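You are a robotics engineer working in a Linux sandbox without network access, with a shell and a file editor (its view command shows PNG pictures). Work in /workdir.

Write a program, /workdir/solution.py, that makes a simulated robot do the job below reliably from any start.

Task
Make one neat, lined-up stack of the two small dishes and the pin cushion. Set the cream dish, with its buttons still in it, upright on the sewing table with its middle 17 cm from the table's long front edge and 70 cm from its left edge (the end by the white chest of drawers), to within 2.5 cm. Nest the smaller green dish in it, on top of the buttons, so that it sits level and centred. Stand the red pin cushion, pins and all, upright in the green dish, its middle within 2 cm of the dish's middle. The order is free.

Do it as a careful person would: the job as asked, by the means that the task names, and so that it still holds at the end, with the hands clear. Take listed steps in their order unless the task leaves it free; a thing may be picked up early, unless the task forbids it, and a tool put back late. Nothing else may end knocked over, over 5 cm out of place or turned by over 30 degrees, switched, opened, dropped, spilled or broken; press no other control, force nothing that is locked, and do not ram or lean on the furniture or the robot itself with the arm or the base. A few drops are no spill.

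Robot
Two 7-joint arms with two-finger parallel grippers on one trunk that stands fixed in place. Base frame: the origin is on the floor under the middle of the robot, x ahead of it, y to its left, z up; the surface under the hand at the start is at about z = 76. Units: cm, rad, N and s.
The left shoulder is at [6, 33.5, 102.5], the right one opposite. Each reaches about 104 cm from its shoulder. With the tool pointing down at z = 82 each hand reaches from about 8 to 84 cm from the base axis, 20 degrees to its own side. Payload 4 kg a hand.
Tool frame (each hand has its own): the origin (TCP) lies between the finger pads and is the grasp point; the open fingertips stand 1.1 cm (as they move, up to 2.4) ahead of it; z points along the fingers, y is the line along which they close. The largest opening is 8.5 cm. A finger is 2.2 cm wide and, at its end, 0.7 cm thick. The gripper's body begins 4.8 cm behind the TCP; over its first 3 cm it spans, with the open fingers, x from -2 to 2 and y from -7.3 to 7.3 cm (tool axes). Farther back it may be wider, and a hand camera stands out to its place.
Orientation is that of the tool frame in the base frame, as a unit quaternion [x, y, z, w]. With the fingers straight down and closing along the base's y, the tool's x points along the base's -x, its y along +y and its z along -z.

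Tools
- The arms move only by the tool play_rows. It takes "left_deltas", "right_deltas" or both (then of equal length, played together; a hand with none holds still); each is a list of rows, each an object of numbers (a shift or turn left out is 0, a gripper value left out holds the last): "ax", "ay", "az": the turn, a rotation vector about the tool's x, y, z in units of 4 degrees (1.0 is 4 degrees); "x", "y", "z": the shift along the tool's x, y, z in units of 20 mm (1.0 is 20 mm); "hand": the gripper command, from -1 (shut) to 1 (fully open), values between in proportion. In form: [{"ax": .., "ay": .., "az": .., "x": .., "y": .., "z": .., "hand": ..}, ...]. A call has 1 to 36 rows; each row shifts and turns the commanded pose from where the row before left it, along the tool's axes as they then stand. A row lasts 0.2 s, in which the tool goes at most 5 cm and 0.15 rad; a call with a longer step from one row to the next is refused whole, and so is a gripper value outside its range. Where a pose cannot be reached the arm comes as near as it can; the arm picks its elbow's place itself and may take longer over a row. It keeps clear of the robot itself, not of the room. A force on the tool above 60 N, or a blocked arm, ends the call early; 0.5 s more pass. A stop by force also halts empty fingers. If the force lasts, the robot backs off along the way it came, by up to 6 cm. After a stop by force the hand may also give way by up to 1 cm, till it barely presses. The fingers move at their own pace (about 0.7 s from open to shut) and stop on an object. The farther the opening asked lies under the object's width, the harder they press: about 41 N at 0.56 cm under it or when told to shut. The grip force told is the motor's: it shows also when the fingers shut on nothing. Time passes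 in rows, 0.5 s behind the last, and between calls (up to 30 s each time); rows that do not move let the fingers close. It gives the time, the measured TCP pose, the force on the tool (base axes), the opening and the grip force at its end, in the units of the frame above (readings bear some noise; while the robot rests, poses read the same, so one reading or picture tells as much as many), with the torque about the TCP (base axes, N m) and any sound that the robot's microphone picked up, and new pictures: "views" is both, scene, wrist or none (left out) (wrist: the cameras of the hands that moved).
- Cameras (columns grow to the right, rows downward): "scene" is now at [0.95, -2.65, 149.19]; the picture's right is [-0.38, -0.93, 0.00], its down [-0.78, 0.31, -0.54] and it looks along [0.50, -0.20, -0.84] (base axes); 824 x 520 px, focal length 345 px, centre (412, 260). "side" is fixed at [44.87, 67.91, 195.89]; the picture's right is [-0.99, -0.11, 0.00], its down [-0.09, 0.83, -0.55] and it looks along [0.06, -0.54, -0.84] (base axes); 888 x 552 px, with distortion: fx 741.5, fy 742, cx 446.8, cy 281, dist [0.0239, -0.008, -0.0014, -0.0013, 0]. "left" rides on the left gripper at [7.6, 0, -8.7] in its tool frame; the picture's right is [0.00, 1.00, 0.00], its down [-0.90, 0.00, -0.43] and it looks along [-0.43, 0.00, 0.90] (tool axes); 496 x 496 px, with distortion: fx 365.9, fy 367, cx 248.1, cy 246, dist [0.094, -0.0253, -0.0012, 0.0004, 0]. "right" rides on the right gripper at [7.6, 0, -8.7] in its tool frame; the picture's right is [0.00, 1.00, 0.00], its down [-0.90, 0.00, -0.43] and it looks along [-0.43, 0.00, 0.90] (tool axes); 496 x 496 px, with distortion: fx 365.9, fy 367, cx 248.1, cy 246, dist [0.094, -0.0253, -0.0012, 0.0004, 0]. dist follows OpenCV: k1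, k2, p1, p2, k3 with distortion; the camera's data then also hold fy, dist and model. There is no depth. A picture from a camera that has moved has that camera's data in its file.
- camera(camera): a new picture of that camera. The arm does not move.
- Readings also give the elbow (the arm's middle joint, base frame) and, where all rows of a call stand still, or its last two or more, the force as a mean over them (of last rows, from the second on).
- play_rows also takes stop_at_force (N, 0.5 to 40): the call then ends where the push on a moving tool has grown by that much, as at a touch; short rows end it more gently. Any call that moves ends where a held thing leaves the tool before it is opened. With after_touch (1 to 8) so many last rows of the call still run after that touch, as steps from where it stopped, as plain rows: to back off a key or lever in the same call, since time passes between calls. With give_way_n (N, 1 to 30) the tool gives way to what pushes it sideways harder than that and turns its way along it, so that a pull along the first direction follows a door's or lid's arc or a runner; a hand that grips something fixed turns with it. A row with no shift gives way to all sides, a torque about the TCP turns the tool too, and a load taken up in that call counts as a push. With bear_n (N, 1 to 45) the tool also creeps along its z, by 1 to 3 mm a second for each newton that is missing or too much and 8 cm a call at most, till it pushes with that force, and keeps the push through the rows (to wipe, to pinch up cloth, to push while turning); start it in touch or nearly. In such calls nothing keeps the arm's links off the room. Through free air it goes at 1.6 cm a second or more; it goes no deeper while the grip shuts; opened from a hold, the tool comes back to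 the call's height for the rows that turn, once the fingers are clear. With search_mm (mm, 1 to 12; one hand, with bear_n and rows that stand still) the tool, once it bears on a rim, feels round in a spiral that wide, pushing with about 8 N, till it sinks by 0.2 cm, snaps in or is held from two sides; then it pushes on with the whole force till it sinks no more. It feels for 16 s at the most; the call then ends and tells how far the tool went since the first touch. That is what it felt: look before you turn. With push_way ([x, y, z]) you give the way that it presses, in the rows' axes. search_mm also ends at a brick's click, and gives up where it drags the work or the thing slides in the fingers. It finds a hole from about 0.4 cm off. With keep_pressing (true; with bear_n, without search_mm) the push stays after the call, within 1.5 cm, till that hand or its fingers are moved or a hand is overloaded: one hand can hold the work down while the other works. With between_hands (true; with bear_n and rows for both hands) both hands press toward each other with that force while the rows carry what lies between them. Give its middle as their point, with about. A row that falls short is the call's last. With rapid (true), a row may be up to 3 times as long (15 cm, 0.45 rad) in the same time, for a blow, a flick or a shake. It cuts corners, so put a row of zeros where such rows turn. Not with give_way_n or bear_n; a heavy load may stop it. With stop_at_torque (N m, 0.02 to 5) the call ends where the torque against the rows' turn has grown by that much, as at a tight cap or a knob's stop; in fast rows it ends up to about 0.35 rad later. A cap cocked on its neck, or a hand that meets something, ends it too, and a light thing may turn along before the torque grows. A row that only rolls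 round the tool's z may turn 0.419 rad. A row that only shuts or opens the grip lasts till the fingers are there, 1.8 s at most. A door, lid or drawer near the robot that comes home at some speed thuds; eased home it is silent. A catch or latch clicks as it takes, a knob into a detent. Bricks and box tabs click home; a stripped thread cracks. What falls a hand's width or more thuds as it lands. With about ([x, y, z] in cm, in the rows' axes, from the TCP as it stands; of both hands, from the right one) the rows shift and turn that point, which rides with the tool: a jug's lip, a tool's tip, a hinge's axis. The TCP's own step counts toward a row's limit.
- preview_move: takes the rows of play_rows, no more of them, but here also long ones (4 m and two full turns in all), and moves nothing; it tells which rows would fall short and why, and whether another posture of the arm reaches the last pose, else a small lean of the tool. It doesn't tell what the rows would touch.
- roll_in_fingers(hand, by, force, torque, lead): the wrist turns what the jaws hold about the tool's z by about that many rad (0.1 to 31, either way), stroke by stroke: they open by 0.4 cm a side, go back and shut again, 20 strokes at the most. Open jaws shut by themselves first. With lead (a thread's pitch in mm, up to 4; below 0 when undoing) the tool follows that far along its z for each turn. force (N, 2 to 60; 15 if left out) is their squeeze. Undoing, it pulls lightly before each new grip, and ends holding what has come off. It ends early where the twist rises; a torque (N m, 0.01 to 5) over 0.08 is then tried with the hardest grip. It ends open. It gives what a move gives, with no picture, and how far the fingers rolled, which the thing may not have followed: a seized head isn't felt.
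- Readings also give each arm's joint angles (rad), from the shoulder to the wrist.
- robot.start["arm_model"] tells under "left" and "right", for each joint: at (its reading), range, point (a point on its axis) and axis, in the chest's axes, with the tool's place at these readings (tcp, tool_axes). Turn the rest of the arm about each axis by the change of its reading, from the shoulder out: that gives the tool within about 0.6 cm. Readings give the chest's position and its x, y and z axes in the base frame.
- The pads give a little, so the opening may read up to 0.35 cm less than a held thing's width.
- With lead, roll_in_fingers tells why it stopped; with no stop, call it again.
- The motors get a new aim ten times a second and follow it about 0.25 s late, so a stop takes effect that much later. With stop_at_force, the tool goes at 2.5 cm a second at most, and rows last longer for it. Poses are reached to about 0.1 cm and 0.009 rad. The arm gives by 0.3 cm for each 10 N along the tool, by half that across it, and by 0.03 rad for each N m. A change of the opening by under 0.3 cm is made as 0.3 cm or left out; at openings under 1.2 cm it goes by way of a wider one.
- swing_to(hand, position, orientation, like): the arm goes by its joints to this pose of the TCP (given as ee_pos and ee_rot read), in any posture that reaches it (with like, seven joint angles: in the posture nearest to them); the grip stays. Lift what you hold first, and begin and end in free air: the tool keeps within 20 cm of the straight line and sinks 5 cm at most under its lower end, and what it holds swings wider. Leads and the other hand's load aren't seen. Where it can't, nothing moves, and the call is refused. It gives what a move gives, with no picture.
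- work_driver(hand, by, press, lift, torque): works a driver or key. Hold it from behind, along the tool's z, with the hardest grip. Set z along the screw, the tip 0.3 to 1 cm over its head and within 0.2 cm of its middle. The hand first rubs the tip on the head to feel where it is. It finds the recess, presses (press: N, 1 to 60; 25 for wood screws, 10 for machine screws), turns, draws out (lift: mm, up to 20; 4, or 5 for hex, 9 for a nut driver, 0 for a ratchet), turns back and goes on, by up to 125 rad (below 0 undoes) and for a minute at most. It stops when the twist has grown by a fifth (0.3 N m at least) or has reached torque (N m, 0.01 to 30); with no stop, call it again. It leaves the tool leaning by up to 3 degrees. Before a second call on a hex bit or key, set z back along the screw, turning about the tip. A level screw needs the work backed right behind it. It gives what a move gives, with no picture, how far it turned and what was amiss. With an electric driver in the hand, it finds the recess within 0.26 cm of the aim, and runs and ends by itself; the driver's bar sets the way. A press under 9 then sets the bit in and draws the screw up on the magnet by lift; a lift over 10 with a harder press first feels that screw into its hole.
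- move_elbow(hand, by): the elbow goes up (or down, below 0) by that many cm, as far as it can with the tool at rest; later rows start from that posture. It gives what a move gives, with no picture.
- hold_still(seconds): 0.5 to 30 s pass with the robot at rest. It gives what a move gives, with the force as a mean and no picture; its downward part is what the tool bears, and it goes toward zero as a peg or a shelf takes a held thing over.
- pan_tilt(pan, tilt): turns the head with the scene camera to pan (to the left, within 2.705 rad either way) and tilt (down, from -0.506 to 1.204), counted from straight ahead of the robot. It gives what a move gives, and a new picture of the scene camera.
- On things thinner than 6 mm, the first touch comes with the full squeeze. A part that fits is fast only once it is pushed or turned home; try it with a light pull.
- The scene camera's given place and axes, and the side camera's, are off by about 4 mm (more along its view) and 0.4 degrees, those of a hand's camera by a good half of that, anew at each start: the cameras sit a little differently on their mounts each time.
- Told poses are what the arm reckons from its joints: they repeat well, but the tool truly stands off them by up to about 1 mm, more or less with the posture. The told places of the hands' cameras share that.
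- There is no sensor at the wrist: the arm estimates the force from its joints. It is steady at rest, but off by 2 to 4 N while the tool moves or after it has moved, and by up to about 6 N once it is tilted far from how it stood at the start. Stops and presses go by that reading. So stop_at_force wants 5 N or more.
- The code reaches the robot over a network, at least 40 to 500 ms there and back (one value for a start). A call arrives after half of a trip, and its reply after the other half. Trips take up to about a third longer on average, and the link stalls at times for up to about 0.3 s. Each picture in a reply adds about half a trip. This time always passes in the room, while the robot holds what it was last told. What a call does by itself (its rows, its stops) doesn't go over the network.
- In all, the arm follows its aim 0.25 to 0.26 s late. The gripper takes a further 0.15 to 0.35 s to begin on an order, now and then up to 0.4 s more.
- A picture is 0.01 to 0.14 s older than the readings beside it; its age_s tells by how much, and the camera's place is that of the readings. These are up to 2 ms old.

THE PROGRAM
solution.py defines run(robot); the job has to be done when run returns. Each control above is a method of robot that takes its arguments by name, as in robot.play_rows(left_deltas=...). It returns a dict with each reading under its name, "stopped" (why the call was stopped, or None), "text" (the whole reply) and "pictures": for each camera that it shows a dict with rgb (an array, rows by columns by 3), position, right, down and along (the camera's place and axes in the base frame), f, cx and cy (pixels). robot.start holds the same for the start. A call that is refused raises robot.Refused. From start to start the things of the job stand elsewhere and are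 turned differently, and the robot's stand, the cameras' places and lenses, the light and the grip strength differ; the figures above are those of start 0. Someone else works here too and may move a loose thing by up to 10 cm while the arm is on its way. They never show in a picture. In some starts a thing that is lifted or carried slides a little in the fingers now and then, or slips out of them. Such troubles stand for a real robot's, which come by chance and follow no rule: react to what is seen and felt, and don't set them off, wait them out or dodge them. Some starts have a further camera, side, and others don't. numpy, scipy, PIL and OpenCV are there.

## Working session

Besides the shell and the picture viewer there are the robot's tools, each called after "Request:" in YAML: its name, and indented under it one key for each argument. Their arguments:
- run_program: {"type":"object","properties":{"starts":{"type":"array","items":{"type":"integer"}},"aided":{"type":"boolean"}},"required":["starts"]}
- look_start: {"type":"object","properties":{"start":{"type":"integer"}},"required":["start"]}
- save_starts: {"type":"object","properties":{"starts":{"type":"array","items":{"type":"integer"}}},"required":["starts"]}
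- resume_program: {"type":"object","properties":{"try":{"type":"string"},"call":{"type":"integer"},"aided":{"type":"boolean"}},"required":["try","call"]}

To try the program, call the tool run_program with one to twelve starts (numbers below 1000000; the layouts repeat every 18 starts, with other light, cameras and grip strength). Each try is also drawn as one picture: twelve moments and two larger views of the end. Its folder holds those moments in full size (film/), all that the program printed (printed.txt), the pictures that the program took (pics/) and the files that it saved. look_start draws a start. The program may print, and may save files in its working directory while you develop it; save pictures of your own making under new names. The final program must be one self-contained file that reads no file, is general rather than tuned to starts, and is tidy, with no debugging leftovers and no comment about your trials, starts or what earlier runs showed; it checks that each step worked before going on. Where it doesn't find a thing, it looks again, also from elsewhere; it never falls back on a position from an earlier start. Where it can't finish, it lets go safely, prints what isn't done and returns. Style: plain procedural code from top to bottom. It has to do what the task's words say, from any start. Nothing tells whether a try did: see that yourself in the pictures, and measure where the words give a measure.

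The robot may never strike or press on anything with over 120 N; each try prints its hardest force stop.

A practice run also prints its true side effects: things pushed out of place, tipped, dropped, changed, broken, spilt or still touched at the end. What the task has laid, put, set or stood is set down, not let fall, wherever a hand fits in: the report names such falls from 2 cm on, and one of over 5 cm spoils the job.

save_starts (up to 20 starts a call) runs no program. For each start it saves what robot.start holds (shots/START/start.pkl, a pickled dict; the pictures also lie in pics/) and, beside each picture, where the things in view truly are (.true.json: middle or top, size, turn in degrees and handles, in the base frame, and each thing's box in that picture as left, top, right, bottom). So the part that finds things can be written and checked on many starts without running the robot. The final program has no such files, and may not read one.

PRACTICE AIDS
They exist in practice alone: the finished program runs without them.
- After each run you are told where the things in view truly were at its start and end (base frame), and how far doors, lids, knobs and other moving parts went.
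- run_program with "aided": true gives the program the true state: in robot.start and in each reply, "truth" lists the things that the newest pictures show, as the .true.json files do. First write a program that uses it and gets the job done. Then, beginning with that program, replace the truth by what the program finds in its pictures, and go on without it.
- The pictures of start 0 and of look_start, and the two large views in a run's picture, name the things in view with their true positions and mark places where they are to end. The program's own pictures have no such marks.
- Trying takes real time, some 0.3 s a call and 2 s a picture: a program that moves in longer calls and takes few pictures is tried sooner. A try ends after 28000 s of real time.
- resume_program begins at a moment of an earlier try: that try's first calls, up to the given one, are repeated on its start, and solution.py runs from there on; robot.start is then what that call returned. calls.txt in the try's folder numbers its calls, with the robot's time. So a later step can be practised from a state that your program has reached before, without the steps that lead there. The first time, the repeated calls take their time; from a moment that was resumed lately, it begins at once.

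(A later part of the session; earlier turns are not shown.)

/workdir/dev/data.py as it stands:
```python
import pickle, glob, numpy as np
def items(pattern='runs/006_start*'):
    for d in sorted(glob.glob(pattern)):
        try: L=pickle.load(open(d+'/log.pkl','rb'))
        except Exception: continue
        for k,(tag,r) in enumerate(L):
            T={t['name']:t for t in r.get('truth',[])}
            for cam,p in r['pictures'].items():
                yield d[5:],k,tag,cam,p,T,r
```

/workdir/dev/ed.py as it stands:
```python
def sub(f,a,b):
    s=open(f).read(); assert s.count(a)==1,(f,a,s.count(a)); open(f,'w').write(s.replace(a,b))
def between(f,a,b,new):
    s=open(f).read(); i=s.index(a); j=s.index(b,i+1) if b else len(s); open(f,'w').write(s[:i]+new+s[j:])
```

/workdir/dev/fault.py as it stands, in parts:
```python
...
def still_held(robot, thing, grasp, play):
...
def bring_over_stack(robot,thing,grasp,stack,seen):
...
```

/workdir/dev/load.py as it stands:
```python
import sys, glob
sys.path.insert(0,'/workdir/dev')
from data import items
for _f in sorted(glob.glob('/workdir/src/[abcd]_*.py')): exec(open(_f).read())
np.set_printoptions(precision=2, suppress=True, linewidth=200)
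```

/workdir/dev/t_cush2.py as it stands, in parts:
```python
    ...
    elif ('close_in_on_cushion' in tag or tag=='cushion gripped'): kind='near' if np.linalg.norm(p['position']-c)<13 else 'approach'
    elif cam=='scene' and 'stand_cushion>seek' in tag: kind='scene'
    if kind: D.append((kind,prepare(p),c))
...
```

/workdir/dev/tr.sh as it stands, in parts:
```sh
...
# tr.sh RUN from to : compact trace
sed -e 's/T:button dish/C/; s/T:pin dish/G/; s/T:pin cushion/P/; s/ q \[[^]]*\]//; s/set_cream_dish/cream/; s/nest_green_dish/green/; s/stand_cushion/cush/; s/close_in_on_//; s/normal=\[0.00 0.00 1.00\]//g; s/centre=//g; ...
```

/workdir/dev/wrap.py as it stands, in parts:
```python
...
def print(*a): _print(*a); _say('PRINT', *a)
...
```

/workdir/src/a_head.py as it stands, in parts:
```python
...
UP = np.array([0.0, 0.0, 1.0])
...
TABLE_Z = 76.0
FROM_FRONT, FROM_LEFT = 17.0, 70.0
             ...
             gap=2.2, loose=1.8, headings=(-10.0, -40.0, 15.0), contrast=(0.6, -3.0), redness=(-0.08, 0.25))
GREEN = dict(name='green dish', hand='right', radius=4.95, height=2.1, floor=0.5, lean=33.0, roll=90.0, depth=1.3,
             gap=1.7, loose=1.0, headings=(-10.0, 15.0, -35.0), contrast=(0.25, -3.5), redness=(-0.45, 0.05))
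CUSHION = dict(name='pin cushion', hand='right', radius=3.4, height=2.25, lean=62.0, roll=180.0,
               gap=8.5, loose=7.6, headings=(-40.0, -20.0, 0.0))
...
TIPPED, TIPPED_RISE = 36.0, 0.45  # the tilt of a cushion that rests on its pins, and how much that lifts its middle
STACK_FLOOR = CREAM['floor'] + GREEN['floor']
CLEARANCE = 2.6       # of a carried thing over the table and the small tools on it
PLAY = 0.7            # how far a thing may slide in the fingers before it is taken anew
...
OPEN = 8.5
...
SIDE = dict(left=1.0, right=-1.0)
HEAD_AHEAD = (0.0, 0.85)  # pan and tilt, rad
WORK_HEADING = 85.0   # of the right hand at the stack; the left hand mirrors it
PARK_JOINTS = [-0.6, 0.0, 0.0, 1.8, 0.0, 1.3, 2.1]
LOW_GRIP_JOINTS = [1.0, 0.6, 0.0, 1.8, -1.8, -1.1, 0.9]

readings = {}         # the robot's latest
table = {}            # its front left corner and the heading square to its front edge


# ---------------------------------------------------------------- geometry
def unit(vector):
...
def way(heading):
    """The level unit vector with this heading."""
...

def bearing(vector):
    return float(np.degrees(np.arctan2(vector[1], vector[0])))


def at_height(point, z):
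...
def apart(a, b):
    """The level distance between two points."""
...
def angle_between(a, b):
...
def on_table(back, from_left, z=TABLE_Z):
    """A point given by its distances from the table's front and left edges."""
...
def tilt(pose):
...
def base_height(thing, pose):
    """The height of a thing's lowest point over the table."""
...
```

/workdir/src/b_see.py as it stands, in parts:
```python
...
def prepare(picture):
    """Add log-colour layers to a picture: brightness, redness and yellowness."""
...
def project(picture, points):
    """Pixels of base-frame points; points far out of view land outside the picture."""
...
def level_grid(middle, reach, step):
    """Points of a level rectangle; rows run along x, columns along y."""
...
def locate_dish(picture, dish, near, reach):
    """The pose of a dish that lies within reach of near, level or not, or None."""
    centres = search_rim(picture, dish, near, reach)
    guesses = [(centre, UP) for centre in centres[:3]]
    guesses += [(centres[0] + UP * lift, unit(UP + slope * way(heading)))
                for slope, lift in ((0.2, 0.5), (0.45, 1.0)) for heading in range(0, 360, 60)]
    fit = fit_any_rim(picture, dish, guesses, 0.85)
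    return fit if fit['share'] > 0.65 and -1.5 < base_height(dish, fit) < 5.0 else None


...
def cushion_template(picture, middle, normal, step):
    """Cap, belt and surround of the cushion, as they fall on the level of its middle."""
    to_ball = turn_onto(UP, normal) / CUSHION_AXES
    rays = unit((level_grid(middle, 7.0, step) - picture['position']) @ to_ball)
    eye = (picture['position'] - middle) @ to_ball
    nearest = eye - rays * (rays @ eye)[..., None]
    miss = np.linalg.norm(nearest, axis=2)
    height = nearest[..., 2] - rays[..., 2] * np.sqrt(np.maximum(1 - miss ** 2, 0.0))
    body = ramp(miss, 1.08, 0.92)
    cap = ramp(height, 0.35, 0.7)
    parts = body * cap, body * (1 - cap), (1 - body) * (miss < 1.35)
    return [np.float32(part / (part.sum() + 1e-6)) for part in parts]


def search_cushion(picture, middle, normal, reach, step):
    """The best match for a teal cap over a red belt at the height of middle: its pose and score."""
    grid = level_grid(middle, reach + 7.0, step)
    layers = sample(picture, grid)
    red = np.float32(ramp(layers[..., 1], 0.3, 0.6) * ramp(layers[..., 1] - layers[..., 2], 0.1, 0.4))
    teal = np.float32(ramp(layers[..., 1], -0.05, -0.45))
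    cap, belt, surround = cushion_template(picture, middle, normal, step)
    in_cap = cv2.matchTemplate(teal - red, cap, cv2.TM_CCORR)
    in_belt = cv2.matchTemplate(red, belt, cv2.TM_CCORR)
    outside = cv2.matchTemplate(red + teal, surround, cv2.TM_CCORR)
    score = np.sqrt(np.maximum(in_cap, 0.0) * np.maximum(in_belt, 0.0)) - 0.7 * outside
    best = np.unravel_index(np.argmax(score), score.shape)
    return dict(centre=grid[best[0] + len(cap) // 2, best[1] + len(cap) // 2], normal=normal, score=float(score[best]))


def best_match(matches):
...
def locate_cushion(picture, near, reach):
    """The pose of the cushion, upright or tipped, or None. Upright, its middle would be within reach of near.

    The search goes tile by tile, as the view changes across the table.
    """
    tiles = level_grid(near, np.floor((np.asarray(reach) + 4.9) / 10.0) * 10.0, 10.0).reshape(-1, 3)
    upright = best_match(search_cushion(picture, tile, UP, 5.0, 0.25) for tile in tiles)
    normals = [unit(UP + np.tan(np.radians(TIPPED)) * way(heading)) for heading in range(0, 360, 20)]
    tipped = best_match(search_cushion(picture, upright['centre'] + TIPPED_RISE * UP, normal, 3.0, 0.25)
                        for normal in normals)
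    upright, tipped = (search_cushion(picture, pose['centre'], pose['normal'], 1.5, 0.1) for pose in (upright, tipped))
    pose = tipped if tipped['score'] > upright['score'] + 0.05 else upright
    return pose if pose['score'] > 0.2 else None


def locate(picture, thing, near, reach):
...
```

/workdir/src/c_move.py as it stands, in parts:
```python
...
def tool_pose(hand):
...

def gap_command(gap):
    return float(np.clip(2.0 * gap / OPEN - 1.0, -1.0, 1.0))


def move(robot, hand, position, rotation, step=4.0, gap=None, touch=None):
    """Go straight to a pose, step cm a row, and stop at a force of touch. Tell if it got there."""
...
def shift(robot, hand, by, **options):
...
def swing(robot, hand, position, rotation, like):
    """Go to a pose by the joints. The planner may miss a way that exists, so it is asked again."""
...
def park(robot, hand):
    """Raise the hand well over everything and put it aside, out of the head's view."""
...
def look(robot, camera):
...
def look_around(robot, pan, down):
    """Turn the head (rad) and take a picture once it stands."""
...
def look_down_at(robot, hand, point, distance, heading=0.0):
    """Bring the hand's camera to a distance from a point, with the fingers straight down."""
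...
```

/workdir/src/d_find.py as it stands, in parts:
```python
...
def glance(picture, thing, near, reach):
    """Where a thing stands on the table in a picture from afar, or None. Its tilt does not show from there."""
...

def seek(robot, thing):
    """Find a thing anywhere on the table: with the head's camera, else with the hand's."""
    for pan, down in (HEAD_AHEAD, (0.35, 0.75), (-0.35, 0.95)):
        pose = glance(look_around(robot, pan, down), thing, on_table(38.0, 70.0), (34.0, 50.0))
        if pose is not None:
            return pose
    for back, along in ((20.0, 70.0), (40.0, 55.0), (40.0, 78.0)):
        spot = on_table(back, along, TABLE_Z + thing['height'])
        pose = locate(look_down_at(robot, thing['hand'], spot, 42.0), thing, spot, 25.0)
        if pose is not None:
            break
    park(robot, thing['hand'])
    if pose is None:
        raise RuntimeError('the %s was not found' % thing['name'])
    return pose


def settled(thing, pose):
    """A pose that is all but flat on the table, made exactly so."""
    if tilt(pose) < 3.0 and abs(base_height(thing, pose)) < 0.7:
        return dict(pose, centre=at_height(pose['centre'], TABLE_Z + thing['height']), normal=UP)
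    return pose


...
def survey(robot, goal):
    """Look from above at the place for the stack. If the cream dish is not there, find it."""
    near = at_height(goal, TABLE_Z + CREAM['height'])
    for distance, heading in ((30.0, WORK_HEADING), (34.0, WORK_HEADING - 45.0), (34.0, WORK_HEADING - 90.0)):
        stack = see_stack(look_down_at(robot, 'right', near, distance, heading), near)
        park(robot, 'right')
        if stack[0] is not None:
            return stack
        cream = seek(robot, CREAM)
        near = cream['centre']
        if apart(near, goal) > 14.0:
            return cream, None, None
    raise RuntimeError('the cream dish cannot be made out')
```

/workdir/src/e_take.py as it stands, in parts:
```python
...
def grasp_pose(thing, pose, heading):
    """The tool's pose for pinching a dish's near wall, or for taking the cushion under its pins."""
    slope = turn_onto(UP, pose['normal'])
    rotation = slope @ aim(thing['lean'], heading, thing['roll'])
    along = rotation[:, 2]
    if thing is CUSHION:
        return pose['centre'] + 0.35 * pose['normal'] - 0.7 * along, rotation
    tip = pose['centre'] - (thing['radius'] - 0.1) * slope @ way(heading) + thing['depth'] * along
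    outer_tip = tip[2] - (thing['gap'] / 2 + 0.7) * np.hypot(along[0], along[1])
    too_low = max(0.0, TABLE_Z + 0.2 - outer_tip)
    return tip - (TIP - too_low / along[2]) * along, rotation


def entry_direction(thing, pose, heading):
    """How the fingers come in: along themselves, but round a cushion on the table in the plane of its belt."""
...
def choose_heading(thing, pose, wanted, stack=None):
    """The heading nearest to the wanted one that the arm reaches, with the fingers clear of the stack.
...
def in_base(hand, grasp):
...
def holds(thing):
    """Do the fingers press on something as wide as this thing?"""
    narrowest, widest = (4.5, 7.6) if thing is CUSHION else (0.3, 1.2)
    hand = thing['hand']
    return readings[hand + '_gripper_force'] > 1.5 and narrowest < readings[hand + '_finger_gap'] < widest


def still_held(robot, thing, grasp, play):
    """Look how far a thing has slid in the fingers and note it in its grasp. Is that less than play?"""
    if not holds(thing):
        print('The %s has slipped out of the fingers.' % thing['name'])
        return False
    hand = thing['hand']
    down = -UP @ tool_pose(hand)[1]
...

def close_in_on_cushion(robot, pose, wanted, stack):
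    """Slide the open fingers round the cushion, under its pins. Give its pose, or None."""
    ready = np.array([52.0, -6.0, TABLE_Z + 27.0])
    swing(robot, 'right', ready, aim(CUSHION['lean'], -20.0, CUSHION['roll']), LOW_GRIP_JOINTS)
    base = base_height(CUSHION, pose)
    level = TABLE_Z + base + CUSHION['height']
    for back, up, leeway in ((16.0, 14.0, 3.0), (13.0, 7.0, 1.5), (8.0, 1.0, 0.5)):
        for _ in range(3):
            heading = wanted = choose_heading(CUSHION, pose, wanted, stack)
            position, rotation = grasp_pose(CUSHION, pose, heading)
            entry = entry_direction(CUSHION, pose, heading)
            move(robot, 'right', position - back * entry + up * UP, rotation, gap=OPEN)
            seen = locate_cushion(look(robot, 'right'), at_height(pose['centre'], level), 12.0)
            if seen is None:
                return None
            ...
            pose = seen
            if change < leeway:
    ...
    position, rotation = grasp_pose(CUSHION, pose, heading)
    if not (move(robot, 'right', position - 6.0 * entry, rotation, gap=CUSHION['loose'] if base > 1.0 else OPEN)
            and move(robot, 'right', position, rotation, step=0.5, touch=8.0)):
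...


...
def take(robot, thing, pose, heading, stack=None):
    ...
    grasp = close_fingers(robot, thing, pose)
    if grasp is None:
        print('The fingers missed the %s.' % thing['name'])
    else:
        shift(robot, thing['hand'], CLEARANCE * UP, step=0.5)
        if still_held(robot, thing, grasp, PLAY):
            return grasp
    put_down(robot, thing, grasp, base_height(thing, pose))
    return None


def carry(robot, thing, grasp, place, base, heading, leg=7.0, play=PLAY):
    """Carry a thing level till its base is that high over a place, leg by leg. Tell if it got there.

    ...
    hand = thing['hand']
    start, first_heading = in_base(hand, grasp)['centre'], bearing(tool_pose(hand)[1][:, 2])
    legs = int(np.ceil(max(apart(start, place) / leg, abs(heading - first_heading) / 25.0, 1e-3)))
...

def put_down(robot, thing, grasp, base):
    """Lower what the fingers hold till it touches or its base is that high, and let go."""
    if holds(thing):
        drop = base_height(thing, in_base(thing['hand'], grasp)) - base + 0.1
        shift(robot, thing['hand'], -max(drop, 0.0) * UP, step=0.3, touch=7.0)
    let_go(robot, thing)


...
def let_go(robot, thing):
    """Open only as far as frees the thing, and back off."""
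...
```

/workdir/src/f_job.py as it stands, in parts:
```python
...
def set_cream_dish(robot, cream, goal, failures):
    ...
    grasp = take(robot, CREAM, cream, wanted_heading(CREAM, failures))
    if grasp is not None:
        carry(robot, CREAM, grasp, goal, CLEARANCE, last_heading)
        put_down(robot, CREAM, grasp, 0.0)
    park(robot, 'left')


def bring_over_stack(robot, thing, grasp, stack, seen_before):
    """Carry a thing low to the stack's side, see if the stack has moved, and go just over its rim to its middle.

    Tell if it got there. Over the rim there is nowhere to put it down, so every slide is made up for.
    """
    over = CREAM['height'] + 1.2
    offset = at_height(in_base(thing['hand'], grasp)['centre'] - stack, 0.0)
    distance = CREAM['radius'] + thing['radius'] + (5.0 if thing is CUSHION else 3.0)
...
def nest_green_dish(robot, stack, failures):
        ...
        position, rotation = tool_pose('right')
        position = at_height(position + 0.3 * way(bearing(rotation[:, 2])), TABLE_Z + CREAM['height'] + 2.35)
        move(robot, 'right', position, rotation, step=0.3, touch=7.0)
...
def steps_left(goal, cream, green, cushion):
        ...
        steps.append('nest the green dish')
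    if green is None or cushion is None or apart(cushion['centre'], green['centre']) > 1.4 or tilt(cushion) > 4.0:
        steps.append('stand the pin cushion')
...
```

View /workdir/v/a.png

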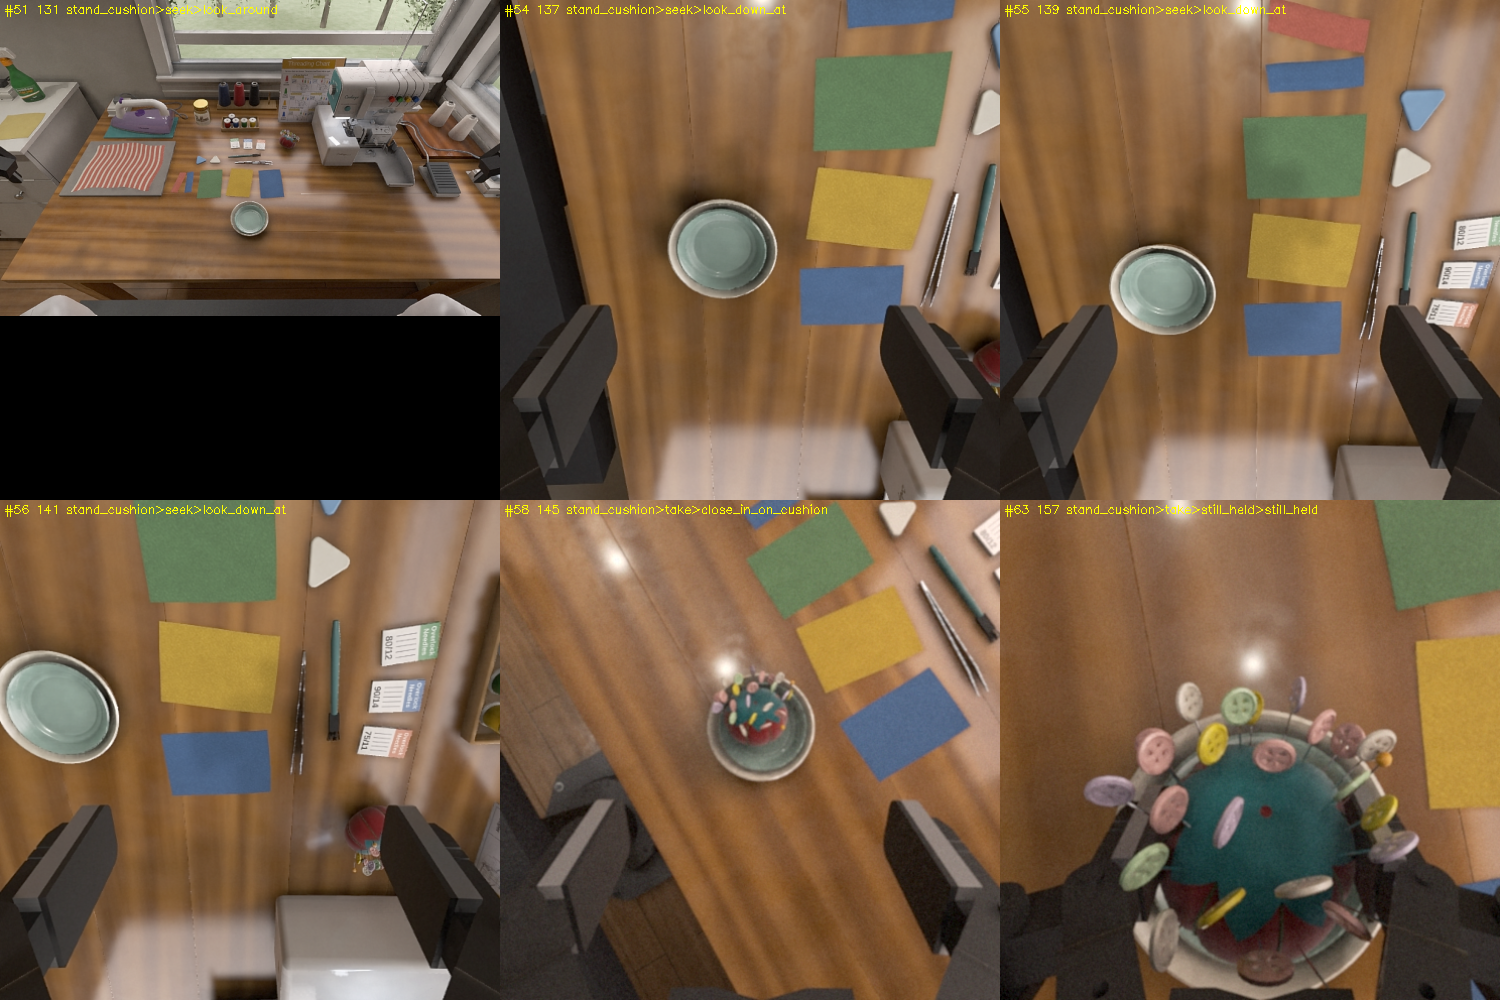

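```bash
cd /workdir; for r in 012_start6 012_start0; do grep -E "^[0-9]+ [0-9.]+ stand_cushion" runs/$r/trace.txt | sed -e 's/ F \[[^]]*\]//; s/stand_cushion>//; s/bring_over_stack>//g; s/close_in_on_cushion/in/; s/gap [0-9.]* [0-9.]*//' | cut -c1-110 | grep -v grip; echo; done | head -90; cat dev/kin.py
```

```text
100 214.1 take>in>swing r [52.0, -5.97, 102.97]  q [1.0, 0.5, -0.1, 1.9, -1.8, -1.1, 0.9] 
101 217.5 take>in r [76.83, -17.19, 92.98]  q [0.6, 1.0, 0.1, 1.2, -1.9, -1.0, 1.1] 
103 220.2 take>in r [80.9, -19.92, 85.89]  q [0.6, 1.1, 0.1, 1.1, -1.9, -0.9, 1.0] 
105 223.3 take>in r [84.88, -23.0, 79.85]  q [0.5, 1.3, 0.1, 1.0, -1.8, -0.9, 1.0] 
107 225.4 take>in r [86.43, -24.2, 79.02]  q [0.5, 1.3, 0.1, 0.9, -1.8, -0.9, 1.1] 
108 229.9 take>in r [91.06, -28.02, 78.87]  q [0.4, 1.4, 0.1, 0.7, -1.9, -0.9, 1.2] 
112 235.5 take r [91.02, -27.99, 81.52]  q [0.4, 1.3, 0.1, 0.8, -1.9, -0.9, 1.3] 
114 238.5 carry r [86.45, -24.15, 81.52]  q [0.5, 1.3, 0.1, 1.0, -1.9, -0.9, 1.1] 
116 242.3 carry r [81.84, -20.36, 81.41]  q [0.6, 1.2, 0.1, 1.1, -1.8, -0.9, 1.0] 
118 245.2 carry r [78.18, -18.9, 81.61]  q [0.7, 1.1, 0.3, 1.6, -1.2, -0.6, 0.4] 
120 248.2 carry r [74.59, -17.52, 81.55]  q [0.4, 1.0, 0.0, 1.9, -0.4, -0.8, 0.1] 
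122 251.2 carry r [71.05, -16.45, 81.57]  q [0.1, 1.0, -0.0, 2.0, 0.2, -0.9, 0.0] 
124 254.0 carry r [67.71, -14.84, 81.48]  q [-0.1, 1.0, -0.1, 1.9, 0.9, -0.8, -0.1] 
126 257.0 carry r [64.44, -13.6, 81.61]  q [-0.2, 1.0, -0.2, 1.8, 1.5, -0.9, -0.4] 
128 259.8 carry r [61.1, -12.0, 81.54]  q [-0.2, 1.1, -0.1, 1.5, 1.9, -1.1, -0.6] 
131 263.4 carry r [61.12, -12.01, 83.74]  q [-0.2, 1.0, -0.1, 1.5, 1.9, -1.1, -0.6] 
132 265.5 carry r [56.72, -10.02, 83.79]  q [-0.2, 1.0, -0.1, 1.7, 1.9, -1.0, -0.5] 
134 268.3 carry r [52.39, -7.98, 83.77]  q [-0.2, 0.9, -0.2, 1.9, 1.8, -1.0, -0.4] 
136 271.1 carry r [48.07, -6.06, 83.74]  q [-0.2, 0.9, -0.2, 2.0, 1.7, -0.9, -0.3] 
138 275.4 put_down r [48.13, -6.09, 80.71]  q [-0.2, 1.0, -0.2, 2.0, 1.6, -0.9, -0.2] 
140 281.3 put_down>let_go>back_off r [47.62, -11.29, 83.41]  q [-0.3, 0.9, -0.2, 2.0, 1.8, -1.0, -0.3] 
141 282.8 put_down>let_go>back_off r [47.37, -13.99, 84.84]  q [-0.3, 0.9, -0.1, 2.0, 1.9, -1.0, -0.3] 
142 285.4 park r [47.35, -14.06, 99.84]  q [-0.3, 0.5, -0.1, 2.0, 2.0, -1.2, -0.7] 
143 299.2 park>swing r [28.03, -50.01, 107.95]  q [-0.6, -0.1, 0.1, 1.8, 0.0, 1.4, 2.2] 

100 144.0 take>in>swing r [51.98, -6.03, 103.01]  q [1.0, 0.5, -0.0, 1.9, -1.8, -1.1, 0.9] 
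101 145.8 take>in r [69.05, -13.71, 93.02]  q [0.8, 0.9, 0.1, 1.4, -1.9, -1.1, 0.9] 
103 147.2 take>in r [70.89, -14.69, 85.92]  q [0.7, 1.0, 0.1, 1.4, -1.9, -1.0, 0.8] 
105 148.5 take>in r [74.96, -17.98, 79.96]  q [0.7, 1.2, 0.1, 1.3, -1.8, -0.9, 0.8] 
107 149.6 take>in r [76.52, -19.3, 78.88]  q [0.6, 1.2, 0.1, 1.3, -1.8, -0.9, 0.8] 
108 152.6 take>in r [81.1, -23.26, 78.95]  q [0.5, 1.2, 0.2, 1.2, -1.8, -0.9, 0.9] 
112 155.2 take r [81.1, -23.23, 79.6]  q [0.5, 1.2, 0.1, 1.2, -1.8, -0.9, 0.9] stopped in row 2 (right hand): 
114 156.4 carry r [81.09, -23.18, 81.51]  q [0.5, 1.2, 0.1, 1.2, -1.8, -0.9, 0.9] 
115 158.0 carry r [76.56, -19.39, 81.4]  q [0.6, 1.1, 0.1, 1.3, -1.8, -0.9, 0.8] 
117 159.8 carry r [71.88, -15.34, 81.39]  q [0.7, 1.1, 0.1, 1.4, -1.8, -1.0, 0.8] 
119 161.6 carry r [68.1, -13.94, 81.39]  q [0.8, 1.0, 0.2, 1.8, -1.2, -0.8, 0.3] 
121 163.2 carry r [64.34, -12.54, 81.27]  q [0.6, 1.0, 0.1, 2.1, -0.5, -1.0, -0.1] 
123 164.9 carry r [60.84, -11.38, 81.49]  q [0.4, 1.0, 0.1, 2.3, 0.1, -1.2, -0.1] 
125 166.6 carry r [57.41, -9.82, 81.36]  q [0.2, 0.9, 0.2, 2.2, 0.7, -1.2, -0.1] 
127 168.8 carry>still_held r [57.4, -9.75, 81.36]  q [0.2, 0.9, 0.2, 2.2, 0.7, -1.2, -0.1] 
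130 172.1 put_down r [57.47, -9.68, 81.19]  q [0.2, 1.0, 0.2, 2.2, 0.7, -1.2, -0.1] stopped in row 4 (right ha
132 175.9 put_down>let_go>back_off r [53.73, -13.62, 83.98]  q [0.1, 0.9, 0.2, 2.4, 0.8, -1.3, -0.0] 
133 176.8 put_down>let_go>back_off r [51.94, -15.64, 85.41]  q [0.1, 0.8, 0.2, 2.4, 0.9, -1.3, -0.0] 
134 178.2 park r [51.95, -15.64, 99.97]  q [0.1, 0.3, 0.2, 2.4, 1.2, -0.9, -0.5] 
135 188.5 park>swing r [28.03, -49.97, 108.06]  q [-0.6, -0.1, 0.1, 1.8, 0.0, 1.4, 2.2] 
142 205.7 take>in>swing r [51.98, -5.97, 102.98]  q [1.0, 0.5, -0.0, 1.9, -1.8, -1.1, 0.9] 
143 207.1 take>in r [46.55, 1.3, 92.97]  q [1.2, 0.9, -0.1, 1.4, -2.1, -1.5, 0.7] 
145 208.2 take>in r [46.56, 1.32, 92.93]  q [1.2, 0.9, -0.1, 1.4, -2.1, -1.5, 0.7] 
146 211.9 take>in r [46.9, -13.25, 103.05]  q [-0.2, 0.1, -0.8, 1.9, -2.9, -0.7, 2.8] 
148 213.6 take>in r [51.04, -15.54, 94.27]  q [-0.5, 0.5, -1.0, 2.0, -2.5, -0.5, 3.0] 
150 215.1 take>in r [54.07, -12.95, 85.31]  q [-0.2, 0.7, -0.8, 2.0, -2.1, -0.3, 2.6] 
152 216.2 take>in r [55.18, -11.8, 83.17]  q [-0.2, 0.7, -0.7, 2.0, -2.1, -0.3, 2.5] 
153 219.2 take>in r [58.86, -8.75, 79.62]  q [-0.0, 0.8, -0.6, 1.8, -2.0, -0.3, 2.5] 
157 223.3 take r [58.87, -8.83, 82.28]  q [-0.1, 0.8, -0.7, 1.8, -2.1, -0.4, 2.6] stopped in row 6 (right hand
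159 226.1 carry r [55.72, -8.53, 81.46]  q [0.2, 0.9, 0.2, 2.2, -2.2, 1.2, 3.0] 
161 227.6 carry r [53.24, -7.5, 81.49]  q [0.1, 1.0, 0.2, 2.0, -1.8, 1.2, 2.9] 
163 229.1 carry r [50.66, -6.46, 81.32]  q [0.1, 1.0, 0.2, 1.9, -1.5, 1.3, 2.8] 
166 230.9 carry r [50.69, -6.44, 83.8]  q [0.1, 0.9, 0.2, 1.9, -1.5, 1.3, 2.8] 
167 232.3 carry r [46.29, -4.88, 83.7]  q [0.2, 0.9, 0.2, 2.0, -1.5, 1.3, 2.9] 
169 234.0 carry r [41.72, -3.06, 83.71]  q [0.2, 0.9, 0.2, 2.2, -1.6, 1.2, 3.0] 
171 235.8 carry r [37.44, -1.25, 83.75]  q [0.6, 1.0, 0.7, 2.3, -1.7, 1.6, 3.1] 
173 239.1 put_down r [37.52, -1.21, 81.07]  q [0.7, 1.2, 0.8, 2.3, -1.8, 1.9, 3.1] stopped in row 11 (right ha
175 242.4 put_down>let_go>back_off r [37.65, -4.5, 82.97]  q [0.8, 1.2, 1.1, 2.3, -1.7, 2.1, 3.1] 
176 243.7 put_down>let_go>back_off r [37.75, -5.06, 83.35]  q [0.7, 1.2, 1.1, 2.3, -1.7, 2.0, 3.1] 
177 245.4 park r [37.85, -5.05, 100.03]  q [0.8, 0.6, 1.0, 2.2, -1.4, 1.6, 2.6] 
178 250.2 park>swing r [27.98, -50.02, 107.99]  q [-0.6, -0.1, 0.1, 1.8, 0.0, 1.4, 2.2] 

import pickle, numpy as np
from scipy.spatial.transform import Rotation as Rot
from scipy.optimize import least_squares
exec(open('/workdir/dev/base.py').read())
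s0=pickle.load(open('/workdir/shots/0/start.pkl','rb'))
CH=np.array(s0['chest position'])
def fk(hand,q,joints=False):
    m=s0['arm_model'][hand]
    R=np.eye(3); t=np.zeros(3); pts=[]
    for i in range(7):
        p=np.array(m['point'][i]); a=unit(m['axis'][i])
        pts.append(R@p+t+CH)
        Ri=Rot.from_rotvec(a*(q[i]-m['at'][i])).as_matrix()
        t=t+R@(p-Ri@p); R=R@Ri
    P=R@np.array(m['tcp'])+t+CH; RR=R@np.array(m['tool_axes']).T
    return (P,RR,pts) if joints else (P,RR)
def ik(hand,p,R,q0=None):
    m=s0['arm_model'][hand]; q0=np.array(m['at'] if q0 is None else q0)
    rg=np.array(m['range'])
    def f(q):
        P,RR=fk(hand,q)
        return np.r_[P-p,30*Rot.from_matrix(RR.T@R).as_rotvec(),0.03*(q-q0)]
    o=least_squares(f,np.clip(q0,rg[:,0]+1e-3,rg[:,1]-1e-3),bounds=(rg[:,0],rg[:,1]))
    return o.x,np.linalg.norm(o.fun[:6])
```

```bash
cd /workdir; cat > dev/t_bias.py <<'E'
exec(open('/workdir/dev/load.py').read())
R={}
for run,k,tag,cam,p,T,r in items(sys.argv[1]):
    if 'pin cushion' not in T or cam!='right': continue
    t=T['pin cushion']; c=np.array(t['centre'])
    if t['tilt']>3 or not('close_in_on_cushion' in tag or ('survey' in tag and c[2]>79.5)): continue
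    P=prepare(p); d=c-P['position']; h=unit(d*[1,1,0]); el=np.degrees(np.arctan2(-d[2],np.hypot(d[0],d[1])))
    kind=('survey' if 'survey' in tag else 'near')+' d%d'%(round(np.linalg.norm(d)/4)*4)
    row=[el]
    for dz in (0,.3,.6):
        q=search_cushion(P,at_height(c,(78.25 if c[2]<79 else 80.)+dz),UP,2.,.1); e=q['centre']-c
        row+=[e@h,e@np.cross(UP,h),q['score']]
    R.setdefault(kind,[]).append(row)
for k,v in sorted(R.items()): v=np.array(v); print(k,len(v),v.mean(0),'sd',v[:,1:3].std(0))
E
python dev/t_bias.py 'runs/01*_start*'; grep -h "pic#" runs/010_start*/trace.txt | awk '{print}' >/dev/null; for d in runs/010_start* runs/012_start[056]; do grep "pic#" $d/trace.txt | tail -1 | sed 's/T:button dish/C/; s/T:pin dish/G/; s/T:pin cushion/P/'; done
```

```text
near d12 16 [68.29  0.05  0.01  0.46 -0.01  0.02  0.46 -0.05  0.04  0.45] sd [0.15 0.17]
near d16 14 [44.65  0.26  0.03  0.54 -0.02  0.02  0.55 -0.3  -0.02  0.54] sd [0.18 0.16]
near d20 6 [53.24  0.34 -0.16  0.49  0.15 -0.13  0.48 -0.05 -0.1   0.47] sd [0.27 0.21]
near d24 15 [46.26  0.19  0.02  0.54 -0.08 -0.    0.54 -0.36 -0.01  0.53] sd [0.21 0.18]
near d28 5 [57.48  0.45 -0.17  0.46  0.27 -0.18  0.45  0.13 -0.17  0.44] sd [0.05 0.  ]
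near d32 14 [51.36  0.14  0.02  0.53 -0.06  0.01  0.53 -0.29  0.01  0.52] sd [0.21 0.18]
near d36 6 [58.31  0.46 -0.15  0.44  0.29 -0.13  0.43  0.12 -0.13  0.43] sd [0.06 0.15]
survey d28 11 [64.76  0.3   0.02  0.4   0.18  0.03  0.4   0.06  0.03  0.39] sd [0.24 0.22]
survey d32 6 [62.25  0.37 -0.03  0.44  0.22 -0.03  0.44  0.1  -0.02  0.43] sd [0.08 0.04]
149 pic#63 right C [43.3, -5.0, 77.8] t0 G [43.1, -5.2, 78.2] t0 P [43.1, -5.4, 80.0] t0
140 pic#60 right C [38.0, -5.8, 77.8] t0 G [38.2, -6.0, 78.2] t0 P [38.2, -5.8, 80.0] t0
141 pic#60 right C [48.4, -0.1, 77.8] t0 G [48.1, -0.1, 78.2] t0 P [47.5, -0.3, 80.0] t0
161 pic#68 right C [42.8, -1.1, 77.8] t0 G [42.8, -1.4, 78.2] t0 P [42.6, -1.9, 80.0] t0
145 pic#61 right C [48.3, 0.2, 77.8] t0 G [48.1, 0.3, 78.2] t0 P [47.7, -0.1, 80.0] t0
138 pic#59 right C [48.3, -5.4, 77.8] t0 G [48.3, -5.3, 78.2] t0 P [48.2, -5.6, 80.0] t0
166 pic#70 right C [37.9, 4.9, 77.8] t0 G [37.7, 5.0, 78.1] t0 P [37.6, 5.2, 80.0] t0
140 pic#59 right C [43.1, -0.5, 77.8] t0 G [43.1, -0.3, 78.2] t0 P [43.2, -0.4, 80.0] t0
180 pic#70 right C [37.8, -0.3, 77.8] t0 G [37.6, -0.4, 78.2] t0 P [37.1, -0.5, 80.0] t0
167 pic#65 right C [48.8, 0.1, 77.8] t0 G [49.1, 0.1, 78.2] t0 P [48.6, 0.5, 80.0] t0
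145 pic#58 right C [48.2, -5.2, 77.8] t0 G [48.1, -5.4, 78.2] t0 P [48.2, -5.5, 80.0] t0
```

```bash
cd /workdir; python - <<'E'
exec(open('dev/ed.py').read())
sub('src/b_see.py',"""    eye = (picture['position'] - middle) @ to_ball
""","""    eye = (picture['position'] - middle - 0.3 * UP) @ to_ball  # its shaded underside hardly shows
""")
sub('src/e_take.py',"- 0.7 * along, rotation","- 0.45 * along, rotation")
sub('src/a_head.py',"height=2.1, floor=0.5","height=2.1, floor=0.6")
E
cat > dev/t_tip2.py <<'E'
exec(open('/workdir/dev/load.py').read())
F=[]
for run,k,tag,cam,p,T,r in items(sys.argv[1]):
    if 'pin cushion' not in T or cam in('left','side'): continue
    if not('seek' in tag or ('close_in_on_cushion' in tag and T['pin cushion']['tilt']>20)): continue
    t=T['pin cushion']; c=np.array(t['centre']); P=prepare(p)
    near,reach=(np.array([64.,0,78.25]),(34.,50.)) if cam=='scene' else (at_height(c,78.25 if c[2]<79.5 else 80),12.)
    tiles = level_grid(near, np.floor((np.asarray(reach) + 4.9) / 10.0) * 10.0, 10.0).reshape(-1, 3)
    M=[search_cushion(P,q,unit(UP+.727*way(bearing(q-P['position']))),5.,.25) for q in tiles]
    U=[search_cushion(P,q,UP,5.,.25) for q in tiles]
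    tr=lambda M:max([m['score'] for m in M if apart(m['centre'],c)<4]+[-1])
    fa=lambda M:best_match([m for m in M if apart(m['centre'],c)>7])
    F.append((fa(M)['score'],fa(U)['score'],tr(M),tr(U),t['tilt'],cam=='scene'))
    if t['tilt']>20 or fa(M)['score']>.2: print(run,k-1,cam,t['tilt'],'true away %.2f up %.2f false away %.2f'%(tr(M),tr(U),fa(M)['score']),fa(M)['centre'])
F=np.array(F); s=F[(F[:,5]==1)&(F[:,4]<5)]; print(len(s),np.percentile(s[:,:4],[0,10,50,90,100],axis=0))
E
python dev/t_tip2.py 'runs/01*_start*'
```

```text
011_start0 77 scene 37 true away 0.29 up 0.20 false away 0.00 [83.   -0.25 78.25]
012_start0 55 scene 36 true away 0.21 up 0.02 false away 0.00 [62.75 17.75 78.25]
012_start0 56 right 36 true away 0.29 up 0.24 false away 0.01 [72.3  -0.15 78.25]
012_start0 57 right 36 true away 0.45 up 0.26 false away 0.00 [53.05  2.85 78.25]
012_start0 58 right 36 true away 0.41 up 0.22 false away 0.00 [65.55 -2.65 78.25]
012_start0 59 right 36 true away 0.40 up 0.21 false away 0.00 [ 58.05 -21.4   78.25]
012_start0 60 right 36 true away -1.00 up 0.11 false away 0.00 [64.55 -2.4  78.25]
012_start4 51 scene 37 true away -1.00 up -1.00 false away 0.00 [84.    1.   78.25]
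012_start4 52 scene 37 true away -1.00 up -1.00 false away 0.00 [63.25 19.   78.25]
012_start4 53 scene 37 true away -1.00 up -1.00 false away 0.00 [98.   14.25 78.25]
012_start4 54 right 37 true away -1.00 up -1.00 false away 0.00 [ 67.3  -25.55  78.25]
012_start4 55 right 37 true away -1.00 up -1.00 false away 0.00 [63.8  -5.55 78.25]
012_start4 56 right 37 true away -1.00 up -0.00 false away 0.00 [ 84.3  -30.05  78.25]
012_start5 58 right 37 true away 0.46 up 0.25 false away 0.00 [61.55  2.55 80.  ]
012_start5 59 right 37 true away 0.49 up 0.27 false away 0.00 [52.05  9.55 80.  ]
012_start5 60 right 37 true away 0.30 up 0.29 false away 0.01 [59.55 -4.95 80.  ]
012_start5 61 right 37 true away 0.06 up 0.26 false away 0.00 [55.55  9.8  80.  ]
101 [[0.   0.   0.13 0.13]
 [0.   0.   0.31 0.24]
 [0.04 0.01 0.44 0.4 ]
 [0.08 0.04 0.52 0.46]
 [0.12 0.06 0.55 0.49]]
```

```bash
cd /workdir; python - <<'E'
exec(open('dev/ed.py').read())
sub('src/b_see.py',"""    score = np.sqrt(np.maximum(in_cap, 0.0) * np.maximum(in_belt, 0.0)) - 0.7 * outside
""","""    inside = np.sqrt(np.maximum(in_cap, 0.0) * np.maximum(in_belt, 0.0)) if cap.any() else in_belt - 0.3
    score = inside - 0.7 * outside
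""")
E
sed -i "s/unit(UP+.727\*way(bearing(q-P\['position'\])))/unit(q-P['position'])/" dev/t_tip2.py; python dev/t_tip2.py 'runs/01*_start*'; python - <<'E'
exec(open('/workdir/dev/load.py').read())
for run,k,tag,cam,p,T,r in items('runs/012_start4'):
    if k-1==51:
        P=prepare(p); u,v=project(P,np.array(T['pin cushion']['centre'])).astype(int)
        cv2.imwrite('v/a.png',cv2.resize(p['rgb'][v-60:v+60,u-120:u+80,::-1],None,fx=5,fy=5,interpolation=cv2.INTER_CUBIC))
E
```

```text
011_start0 77 scene 37 true away -0.09 up 0.20 false away 0.09 [99.    4.   78.25]
012_start0 55 scene 36 true away -0.00 up 0.02 false away 0.09 [99.    4.   78.25]
012_start0 56 right 36 true away -0.10 up 0.24 false away -0.30 [71.8  -5.15 78.25]
012_start0 57 right 36 true away -0.18 up 0.26 false away -0.30 [ 43.8  -23.9   78.25]
012_start0 58 right 36 true away -0.22 up 0.22 false away -0.30 [ 51.8  -23.65  78.25]
012_start0 59 right 36 true away -0.25 up 0.21 false away -0.30 [ 56.05 -19.9   78.25]
012_start0 60 right 36 true away -1.00 up 0.11 false away -0.30 [ 60.8  -17.15  78.25]
012_start4 51 scene 37 true away 0.18 up -1.00 false away 0.00 [99.    5.   78.25]
012_start4 52 scene 37 true away 0.21 up -1.00 false away 0.05 [99.    5.25 78.25]
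012_start4 53 scene 37 true away 0.18 up -1.00 false away 0.02 [99.    5.   78.25]
012_start4 54 right 37 true away -0.02 up -1.00 false away -0.30 [ 64.05 -22.3   78.25]
012_start4 55 right 37 true away -1.00 up -1.00 false away -0.30 [73.05 -4.55 78.25]
012_start4 56 right 37 true away 0.16 up -0.00 false away -0.30 [77.8  -5.05 78.25]
012_start5 58 right 37 true away -0.09 up 0.25 false away -0.30 [33.8  -3.95 80.  ]
012_start5 59 right 37 true away -0.08 up 0.27 false away -0.28 [ 61.3 -13.7  80. ]
012_start5 60 right 37 true away -0.11 up 0.29 false away -0.29 [55.3  -8.45 80.  ]
012_start5 61 right 37 true away -0.19 up 0.26 false away -0.30 [45.05  8.05 80.  ]
101 [[-0.08  0.   -1.    0.13]
 [-0.06  0.   -0.14  0.24]
 [-0.02  0.01  0.    0.4 ]
 [ 0.09  0.04  0.04  0.46]
 [ 0.1   0.06  0.08  0.49]]
```

View /workdir/v/a.png

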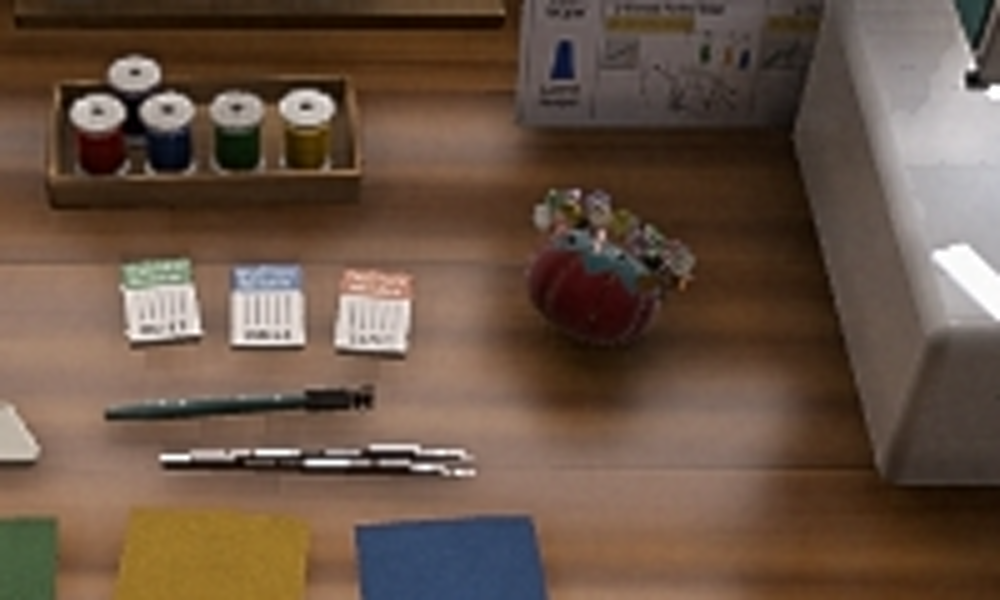

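```bash
cd /workdir; python - <<'E'
exec(open('dev/ed.py').read())
sub('src/b_see.py',"""    inside = np.sqrt(np.maximum(in_cap, 0.0) * np.maximum(in_belt, 0.0)) if cap.any() else in_belt - 0.3
    score = inside - 0.7 * outside
""","""    score = np.sqrt(np.maximum(in_cap, 0.0) * np.maximum(in_belt, 0.0)) - 0.7 * outside
""")
sub('src/b_see.py',"np.float32(part / (part.sum() + 1e-6))","np.float32(part / max(part.sum(), 1.0))")
sub('src/b_see.py',"""    normals = [unit(UP + np.tan(np.radians(TIPPED)) * way(heading)) for heading in range(0, 360, 20)]
    tipped = best_match(search_cushion(picture, upright['centre'] + TIPPED_RISE * UP, normal, 3.0, 0.25)
                        for normal in normals)
""","""    tipped = best_match(search_cushion(picture, upright['centre'] + TIPPED_RISE * UP, leaning(TIPPED, heading), 3.0, 0.25)
                        for heading in range(0, 360, 20))
""")
sub('src/b_see.py',"""    guesses += [(centres[0] + UP * lift, unit(UP + slope * way(heading)))
                for slope, lift in ((0.2, 0.5), (0.45, 1.0)) for heading in range(0, 360, 60)]
""","""    guesses += [(centres[0] + UP * lift, leaning(slope, heading))
                for slope, lift in ((11.0, 0.5), (24.0, 1.0)) for heading in range(0, 360, 60)]
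""")
sub('src/a_head.py',"def bearing(vector):",'''def leaning(slope, heading):
    """The upward unit vector that leans by slope toward a heading."""
    return unit(UP + np.tan(np.radians(slope)) * way(heading))


def bearing(vector):''')
sub('src/a_head.py',"LOW_GRIP_JOINTS = [1.0, 0.6, 0.0, 1.8, -1.8, -1.1, 0.9]\n","")
sub('src/a_head.py',"square to its front edge\n","square to its front edge\nlet_go = {}\n".replace("let_go = {}","left_lying = {}       # by name, the likely pose of a thing that had to be let go on the way"))
between('src/d_find.py','def seek','def settled','''def seek(robot, thing):
    """Find a thing anywhere on the table: with the head's camera, else with the hand's."""
    likely = left_lying.pop(thing['name'], None)
    for pan, down in (HEAD_AHEAD, (0.35, 0.75), (-0.35, 0.95)):
        pose = glance(look_around(robot, pan, down), thing, on_table(38.0, 70.0), (34.0, 50.0))
        if pose is not None:
            return pose
    if likely is not None:
        return likely  # the hand looks for it there as it closes in
    hand = thing['hand']
    for back, aside in ((20.0, 0.0), (40.0, 0.0), (40.0, 12.0)):
        spot = on_table(back, FROM_LEFT - aside * SIDE[hand], TABLE_Z + thing['height'])
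        pose = locate(look_down_at(robot, hand, spot, 42.0, -WORK_HEADING * SIDE[hand]), thing, spot, 25.0)
        if pose is not None:
            break
    park(robot, hand)
    if pose is None:
        raise RuntimeError('the %s was not found' % thing['name'])
    return pose


''')
between('src/e_take.py','def close_in_on_cushion','    position, rotation = grasp_pose(CUSHION, pose, heading)\n    if not (move','''def ready_for_cushion(robot, pose, heading):
    """Swing the right hand, high over the table, into a posture whose wrist can turn through all headings."""
    twist = float(np.clip((heading - 25.0) / 33.0, -1.8, 1.8))
    like = [0.4 - twist / 3, 0.6, 0.0, 1.8, twist, -1.1, 0.3 - twist / 3]
    swing(robot, 'right', np.array([52.0, -6.0, TABLE_Z + 27.0]), grasp_pose(CUSHION, pose, heading)[1], like)


def close_in_on_cushion(robot, pose, wanted, stack):
    """Slide the open fingers round the cushion, under its pins. Give its pose, or None."""
    heading = choose_heading(CUSHION, pose, wanted, stack)
    ready_for_cushion(robot, pose, heading)
    base = base_height(CUSHION, pose)
    level = TABLE_Z + base + CUSHION['height']
    for back, up, leeway in ((16.0, 14.0, 3.0), (13.0, 7.0, 1.5), (8.0, 1.0, 0.5)):
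        for _ in range(3):
            position, rotation = grasp_pose(CUSHION, pose, heading)
            entry = entry_direction(CUSHION, pose, heading)
            move(robot, 'right', position - back * entry + up * UP, rotation, gap=OPEN)
            seen = locate_cushion(look(robot, 'right'), at_height(pose['centre'], level), 12.0)
            if seen is None:
                return None
            change, turn = apart(seen['centre'], pose['centre']), angle_between(seen['normal'], pose['normal'])
            pose, heading = seen, choose_heading(CUSHION, seen, heading, stack)
            if change < leeway and turn < 25.0:
                break
            if change > 2.0 or turn >= 25.0:
                shift(robot, 'right', (14.0 - up) * UP)
            if turn >= 25.0:
                ready_for_cushion(robot, pose, heading)
        else:
            return None
''')
sub('src/e_take.py',"""    if not (move(robot, 'right', position - 6.0 * entry,""","""    entry = entry_direction(CUSHION, pose, heading)
    if not (move(robot, 'right', position - 6.0 * entry,""")
sub('src/e_take.py','''    if holds(thing):
        drop = base_height(thing, in_base(thing['hand'], grasp)) - base + 0.1
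        shift(robot, thing['hand'], -max(drop, 0.0) * UP, step=0.3, touch=7.0)
    let_go(robot, thing)
''','''    hand = thing['hand']
    pose = in_base(hand, grasp)
    if holds(thing):
        shift(robot, hand, -max(base_height(thing, pose) - base + 0.1, 0.0) * UP, step=0.3, touch=7.0)
    # A cushion that slips catches its pins on the fingers and tips away from the hand.
    slope, rise = (TIPPED, TIPPED_RISE) if thing is CUSHION else (0.0, 0.0)
    left_lying[thing['name']] = dict(centre=at_height(pose['centre'], TABLE_Z + thing['height'] + rise),
                                     normal=leaning(slope, tool_heading(hand)))
    let_go(robot, thing)
''')
sub('src/e_take.py','''    if grasp is None:
        print('The fingers missed the %s.' % thing['name'])
    else:
        shift(robot, thing['hand'], CLEARANCE * UP, step=0.5)
        if still_held(robot, thing, grasp, PLAY):
            return grasp
    put_down(''','''    if grasp is None:
        print('The fingers missed the %s.' % thing['name'])
        let_go(robot, thing)
        return None
    shift(robot, thing['hand'], CLEARANCE * UP, step=0.5)
    if still_held(robot, thing, grasp, PLAY):
        return grasp
    put_down(''')
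sub('src/e_take.py',"bearing(tool_pose(hand)[1][:, 2])","tool_heading(hand)")
sub('src/c_move.py',"def gap_command",'''def tool_heading(hand):
    return bearing(tool_pose(hand)[1][:, 2])


def gap_command''')
sub('src/f_job.py',"0.3 * way(bearing(rotation[:, 2]))","0.3 * way(tool_heading('right'))")
between('src/f_job.py',"    if grasp is not None:\n        # From beside","    park(robot, 'right')","""    if grasp is not None:
        held, heading = in_base('right', grasp), tool_heading('right')
        if tilt(held) > TIPPED / 2:
            print('The pin cushion lay tipped; standing it up.')
            there = cushion is not None
            carry(robot, CUSHION, grasp, stack if there else held['centre'], base_height(CUSHION, held), heading)
        else:
            # From beside the machine it has to come straight out before the hand turns.
            out = held['centre'] - 12.0 * way(heading)
            free = apart(held['centre'], stack) < 35.0 or carry(robot, CUSHION, grasp, out, CLEARANCE, heading)
            there = free and bring_over_stack(robot, CUSHION, grasp, stack, seen_before)
        put_down(robot, CUSHION, grasp, STACK_FLOOR if there else 0.0)
""")
sub('src/f_job.py',"green['centre']) > 1.4 or","green['centre']) > 1.7 or")
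E
python dev/mkfault.py "{0:[('drop','cushion',25)],5:[('drop','cushion',3)],4:[('drop','cushion',38)],1:[('drop','cushion',33)],13:[('drop','cushion',60)]}" && ./mk.sh dev/wrap.py dev/fault.py; grep -n -E "^(9[4-9]|10[01]) " runs/012_start4/calls.txt runs/012_start0/calls.txt | cut -c1-150
```

```text
1107 solution.py
runs/012_start4/calls.txt:94:94 141.6 s play_rows
runs/012_start4/calls.txt:95:95 141.7 s camera
runs/012_start4/calls.txt:96:96 145.9 s swing_to
runs/012_start4/calls.txt:97:97 146.0 s camera
runs/012_start4/calls.txt:98:98 146.2 s camera
runs/012_start4/calls.txt:99:99 154.8 s swing_to
runs/012_start4/calls.txt:100:100 157.2 s play_rows
runs/012_start4/calls.txt:101:101 157.2 s camera
runs/012_start0/calls.txt:94:94 127.9 s swing_to
runs/012_start0/calls.txt:95:95 131.6 s play_rows
runs/012_start0/calls.txt:96:96 131.7 s camera
runs/012_start0/calls.txt:97:97 135.1 s swing_to
runs/012_start0/calls.txt:98:98 135.2 s camera
runs/012_start0/calls.txt:99:99 135.5 s camera
runs/012_start0/calls.txt:100:100 144.0 s swing_to
runs/012_start0/calls.txt:101:101 145.8 s play_rows
```

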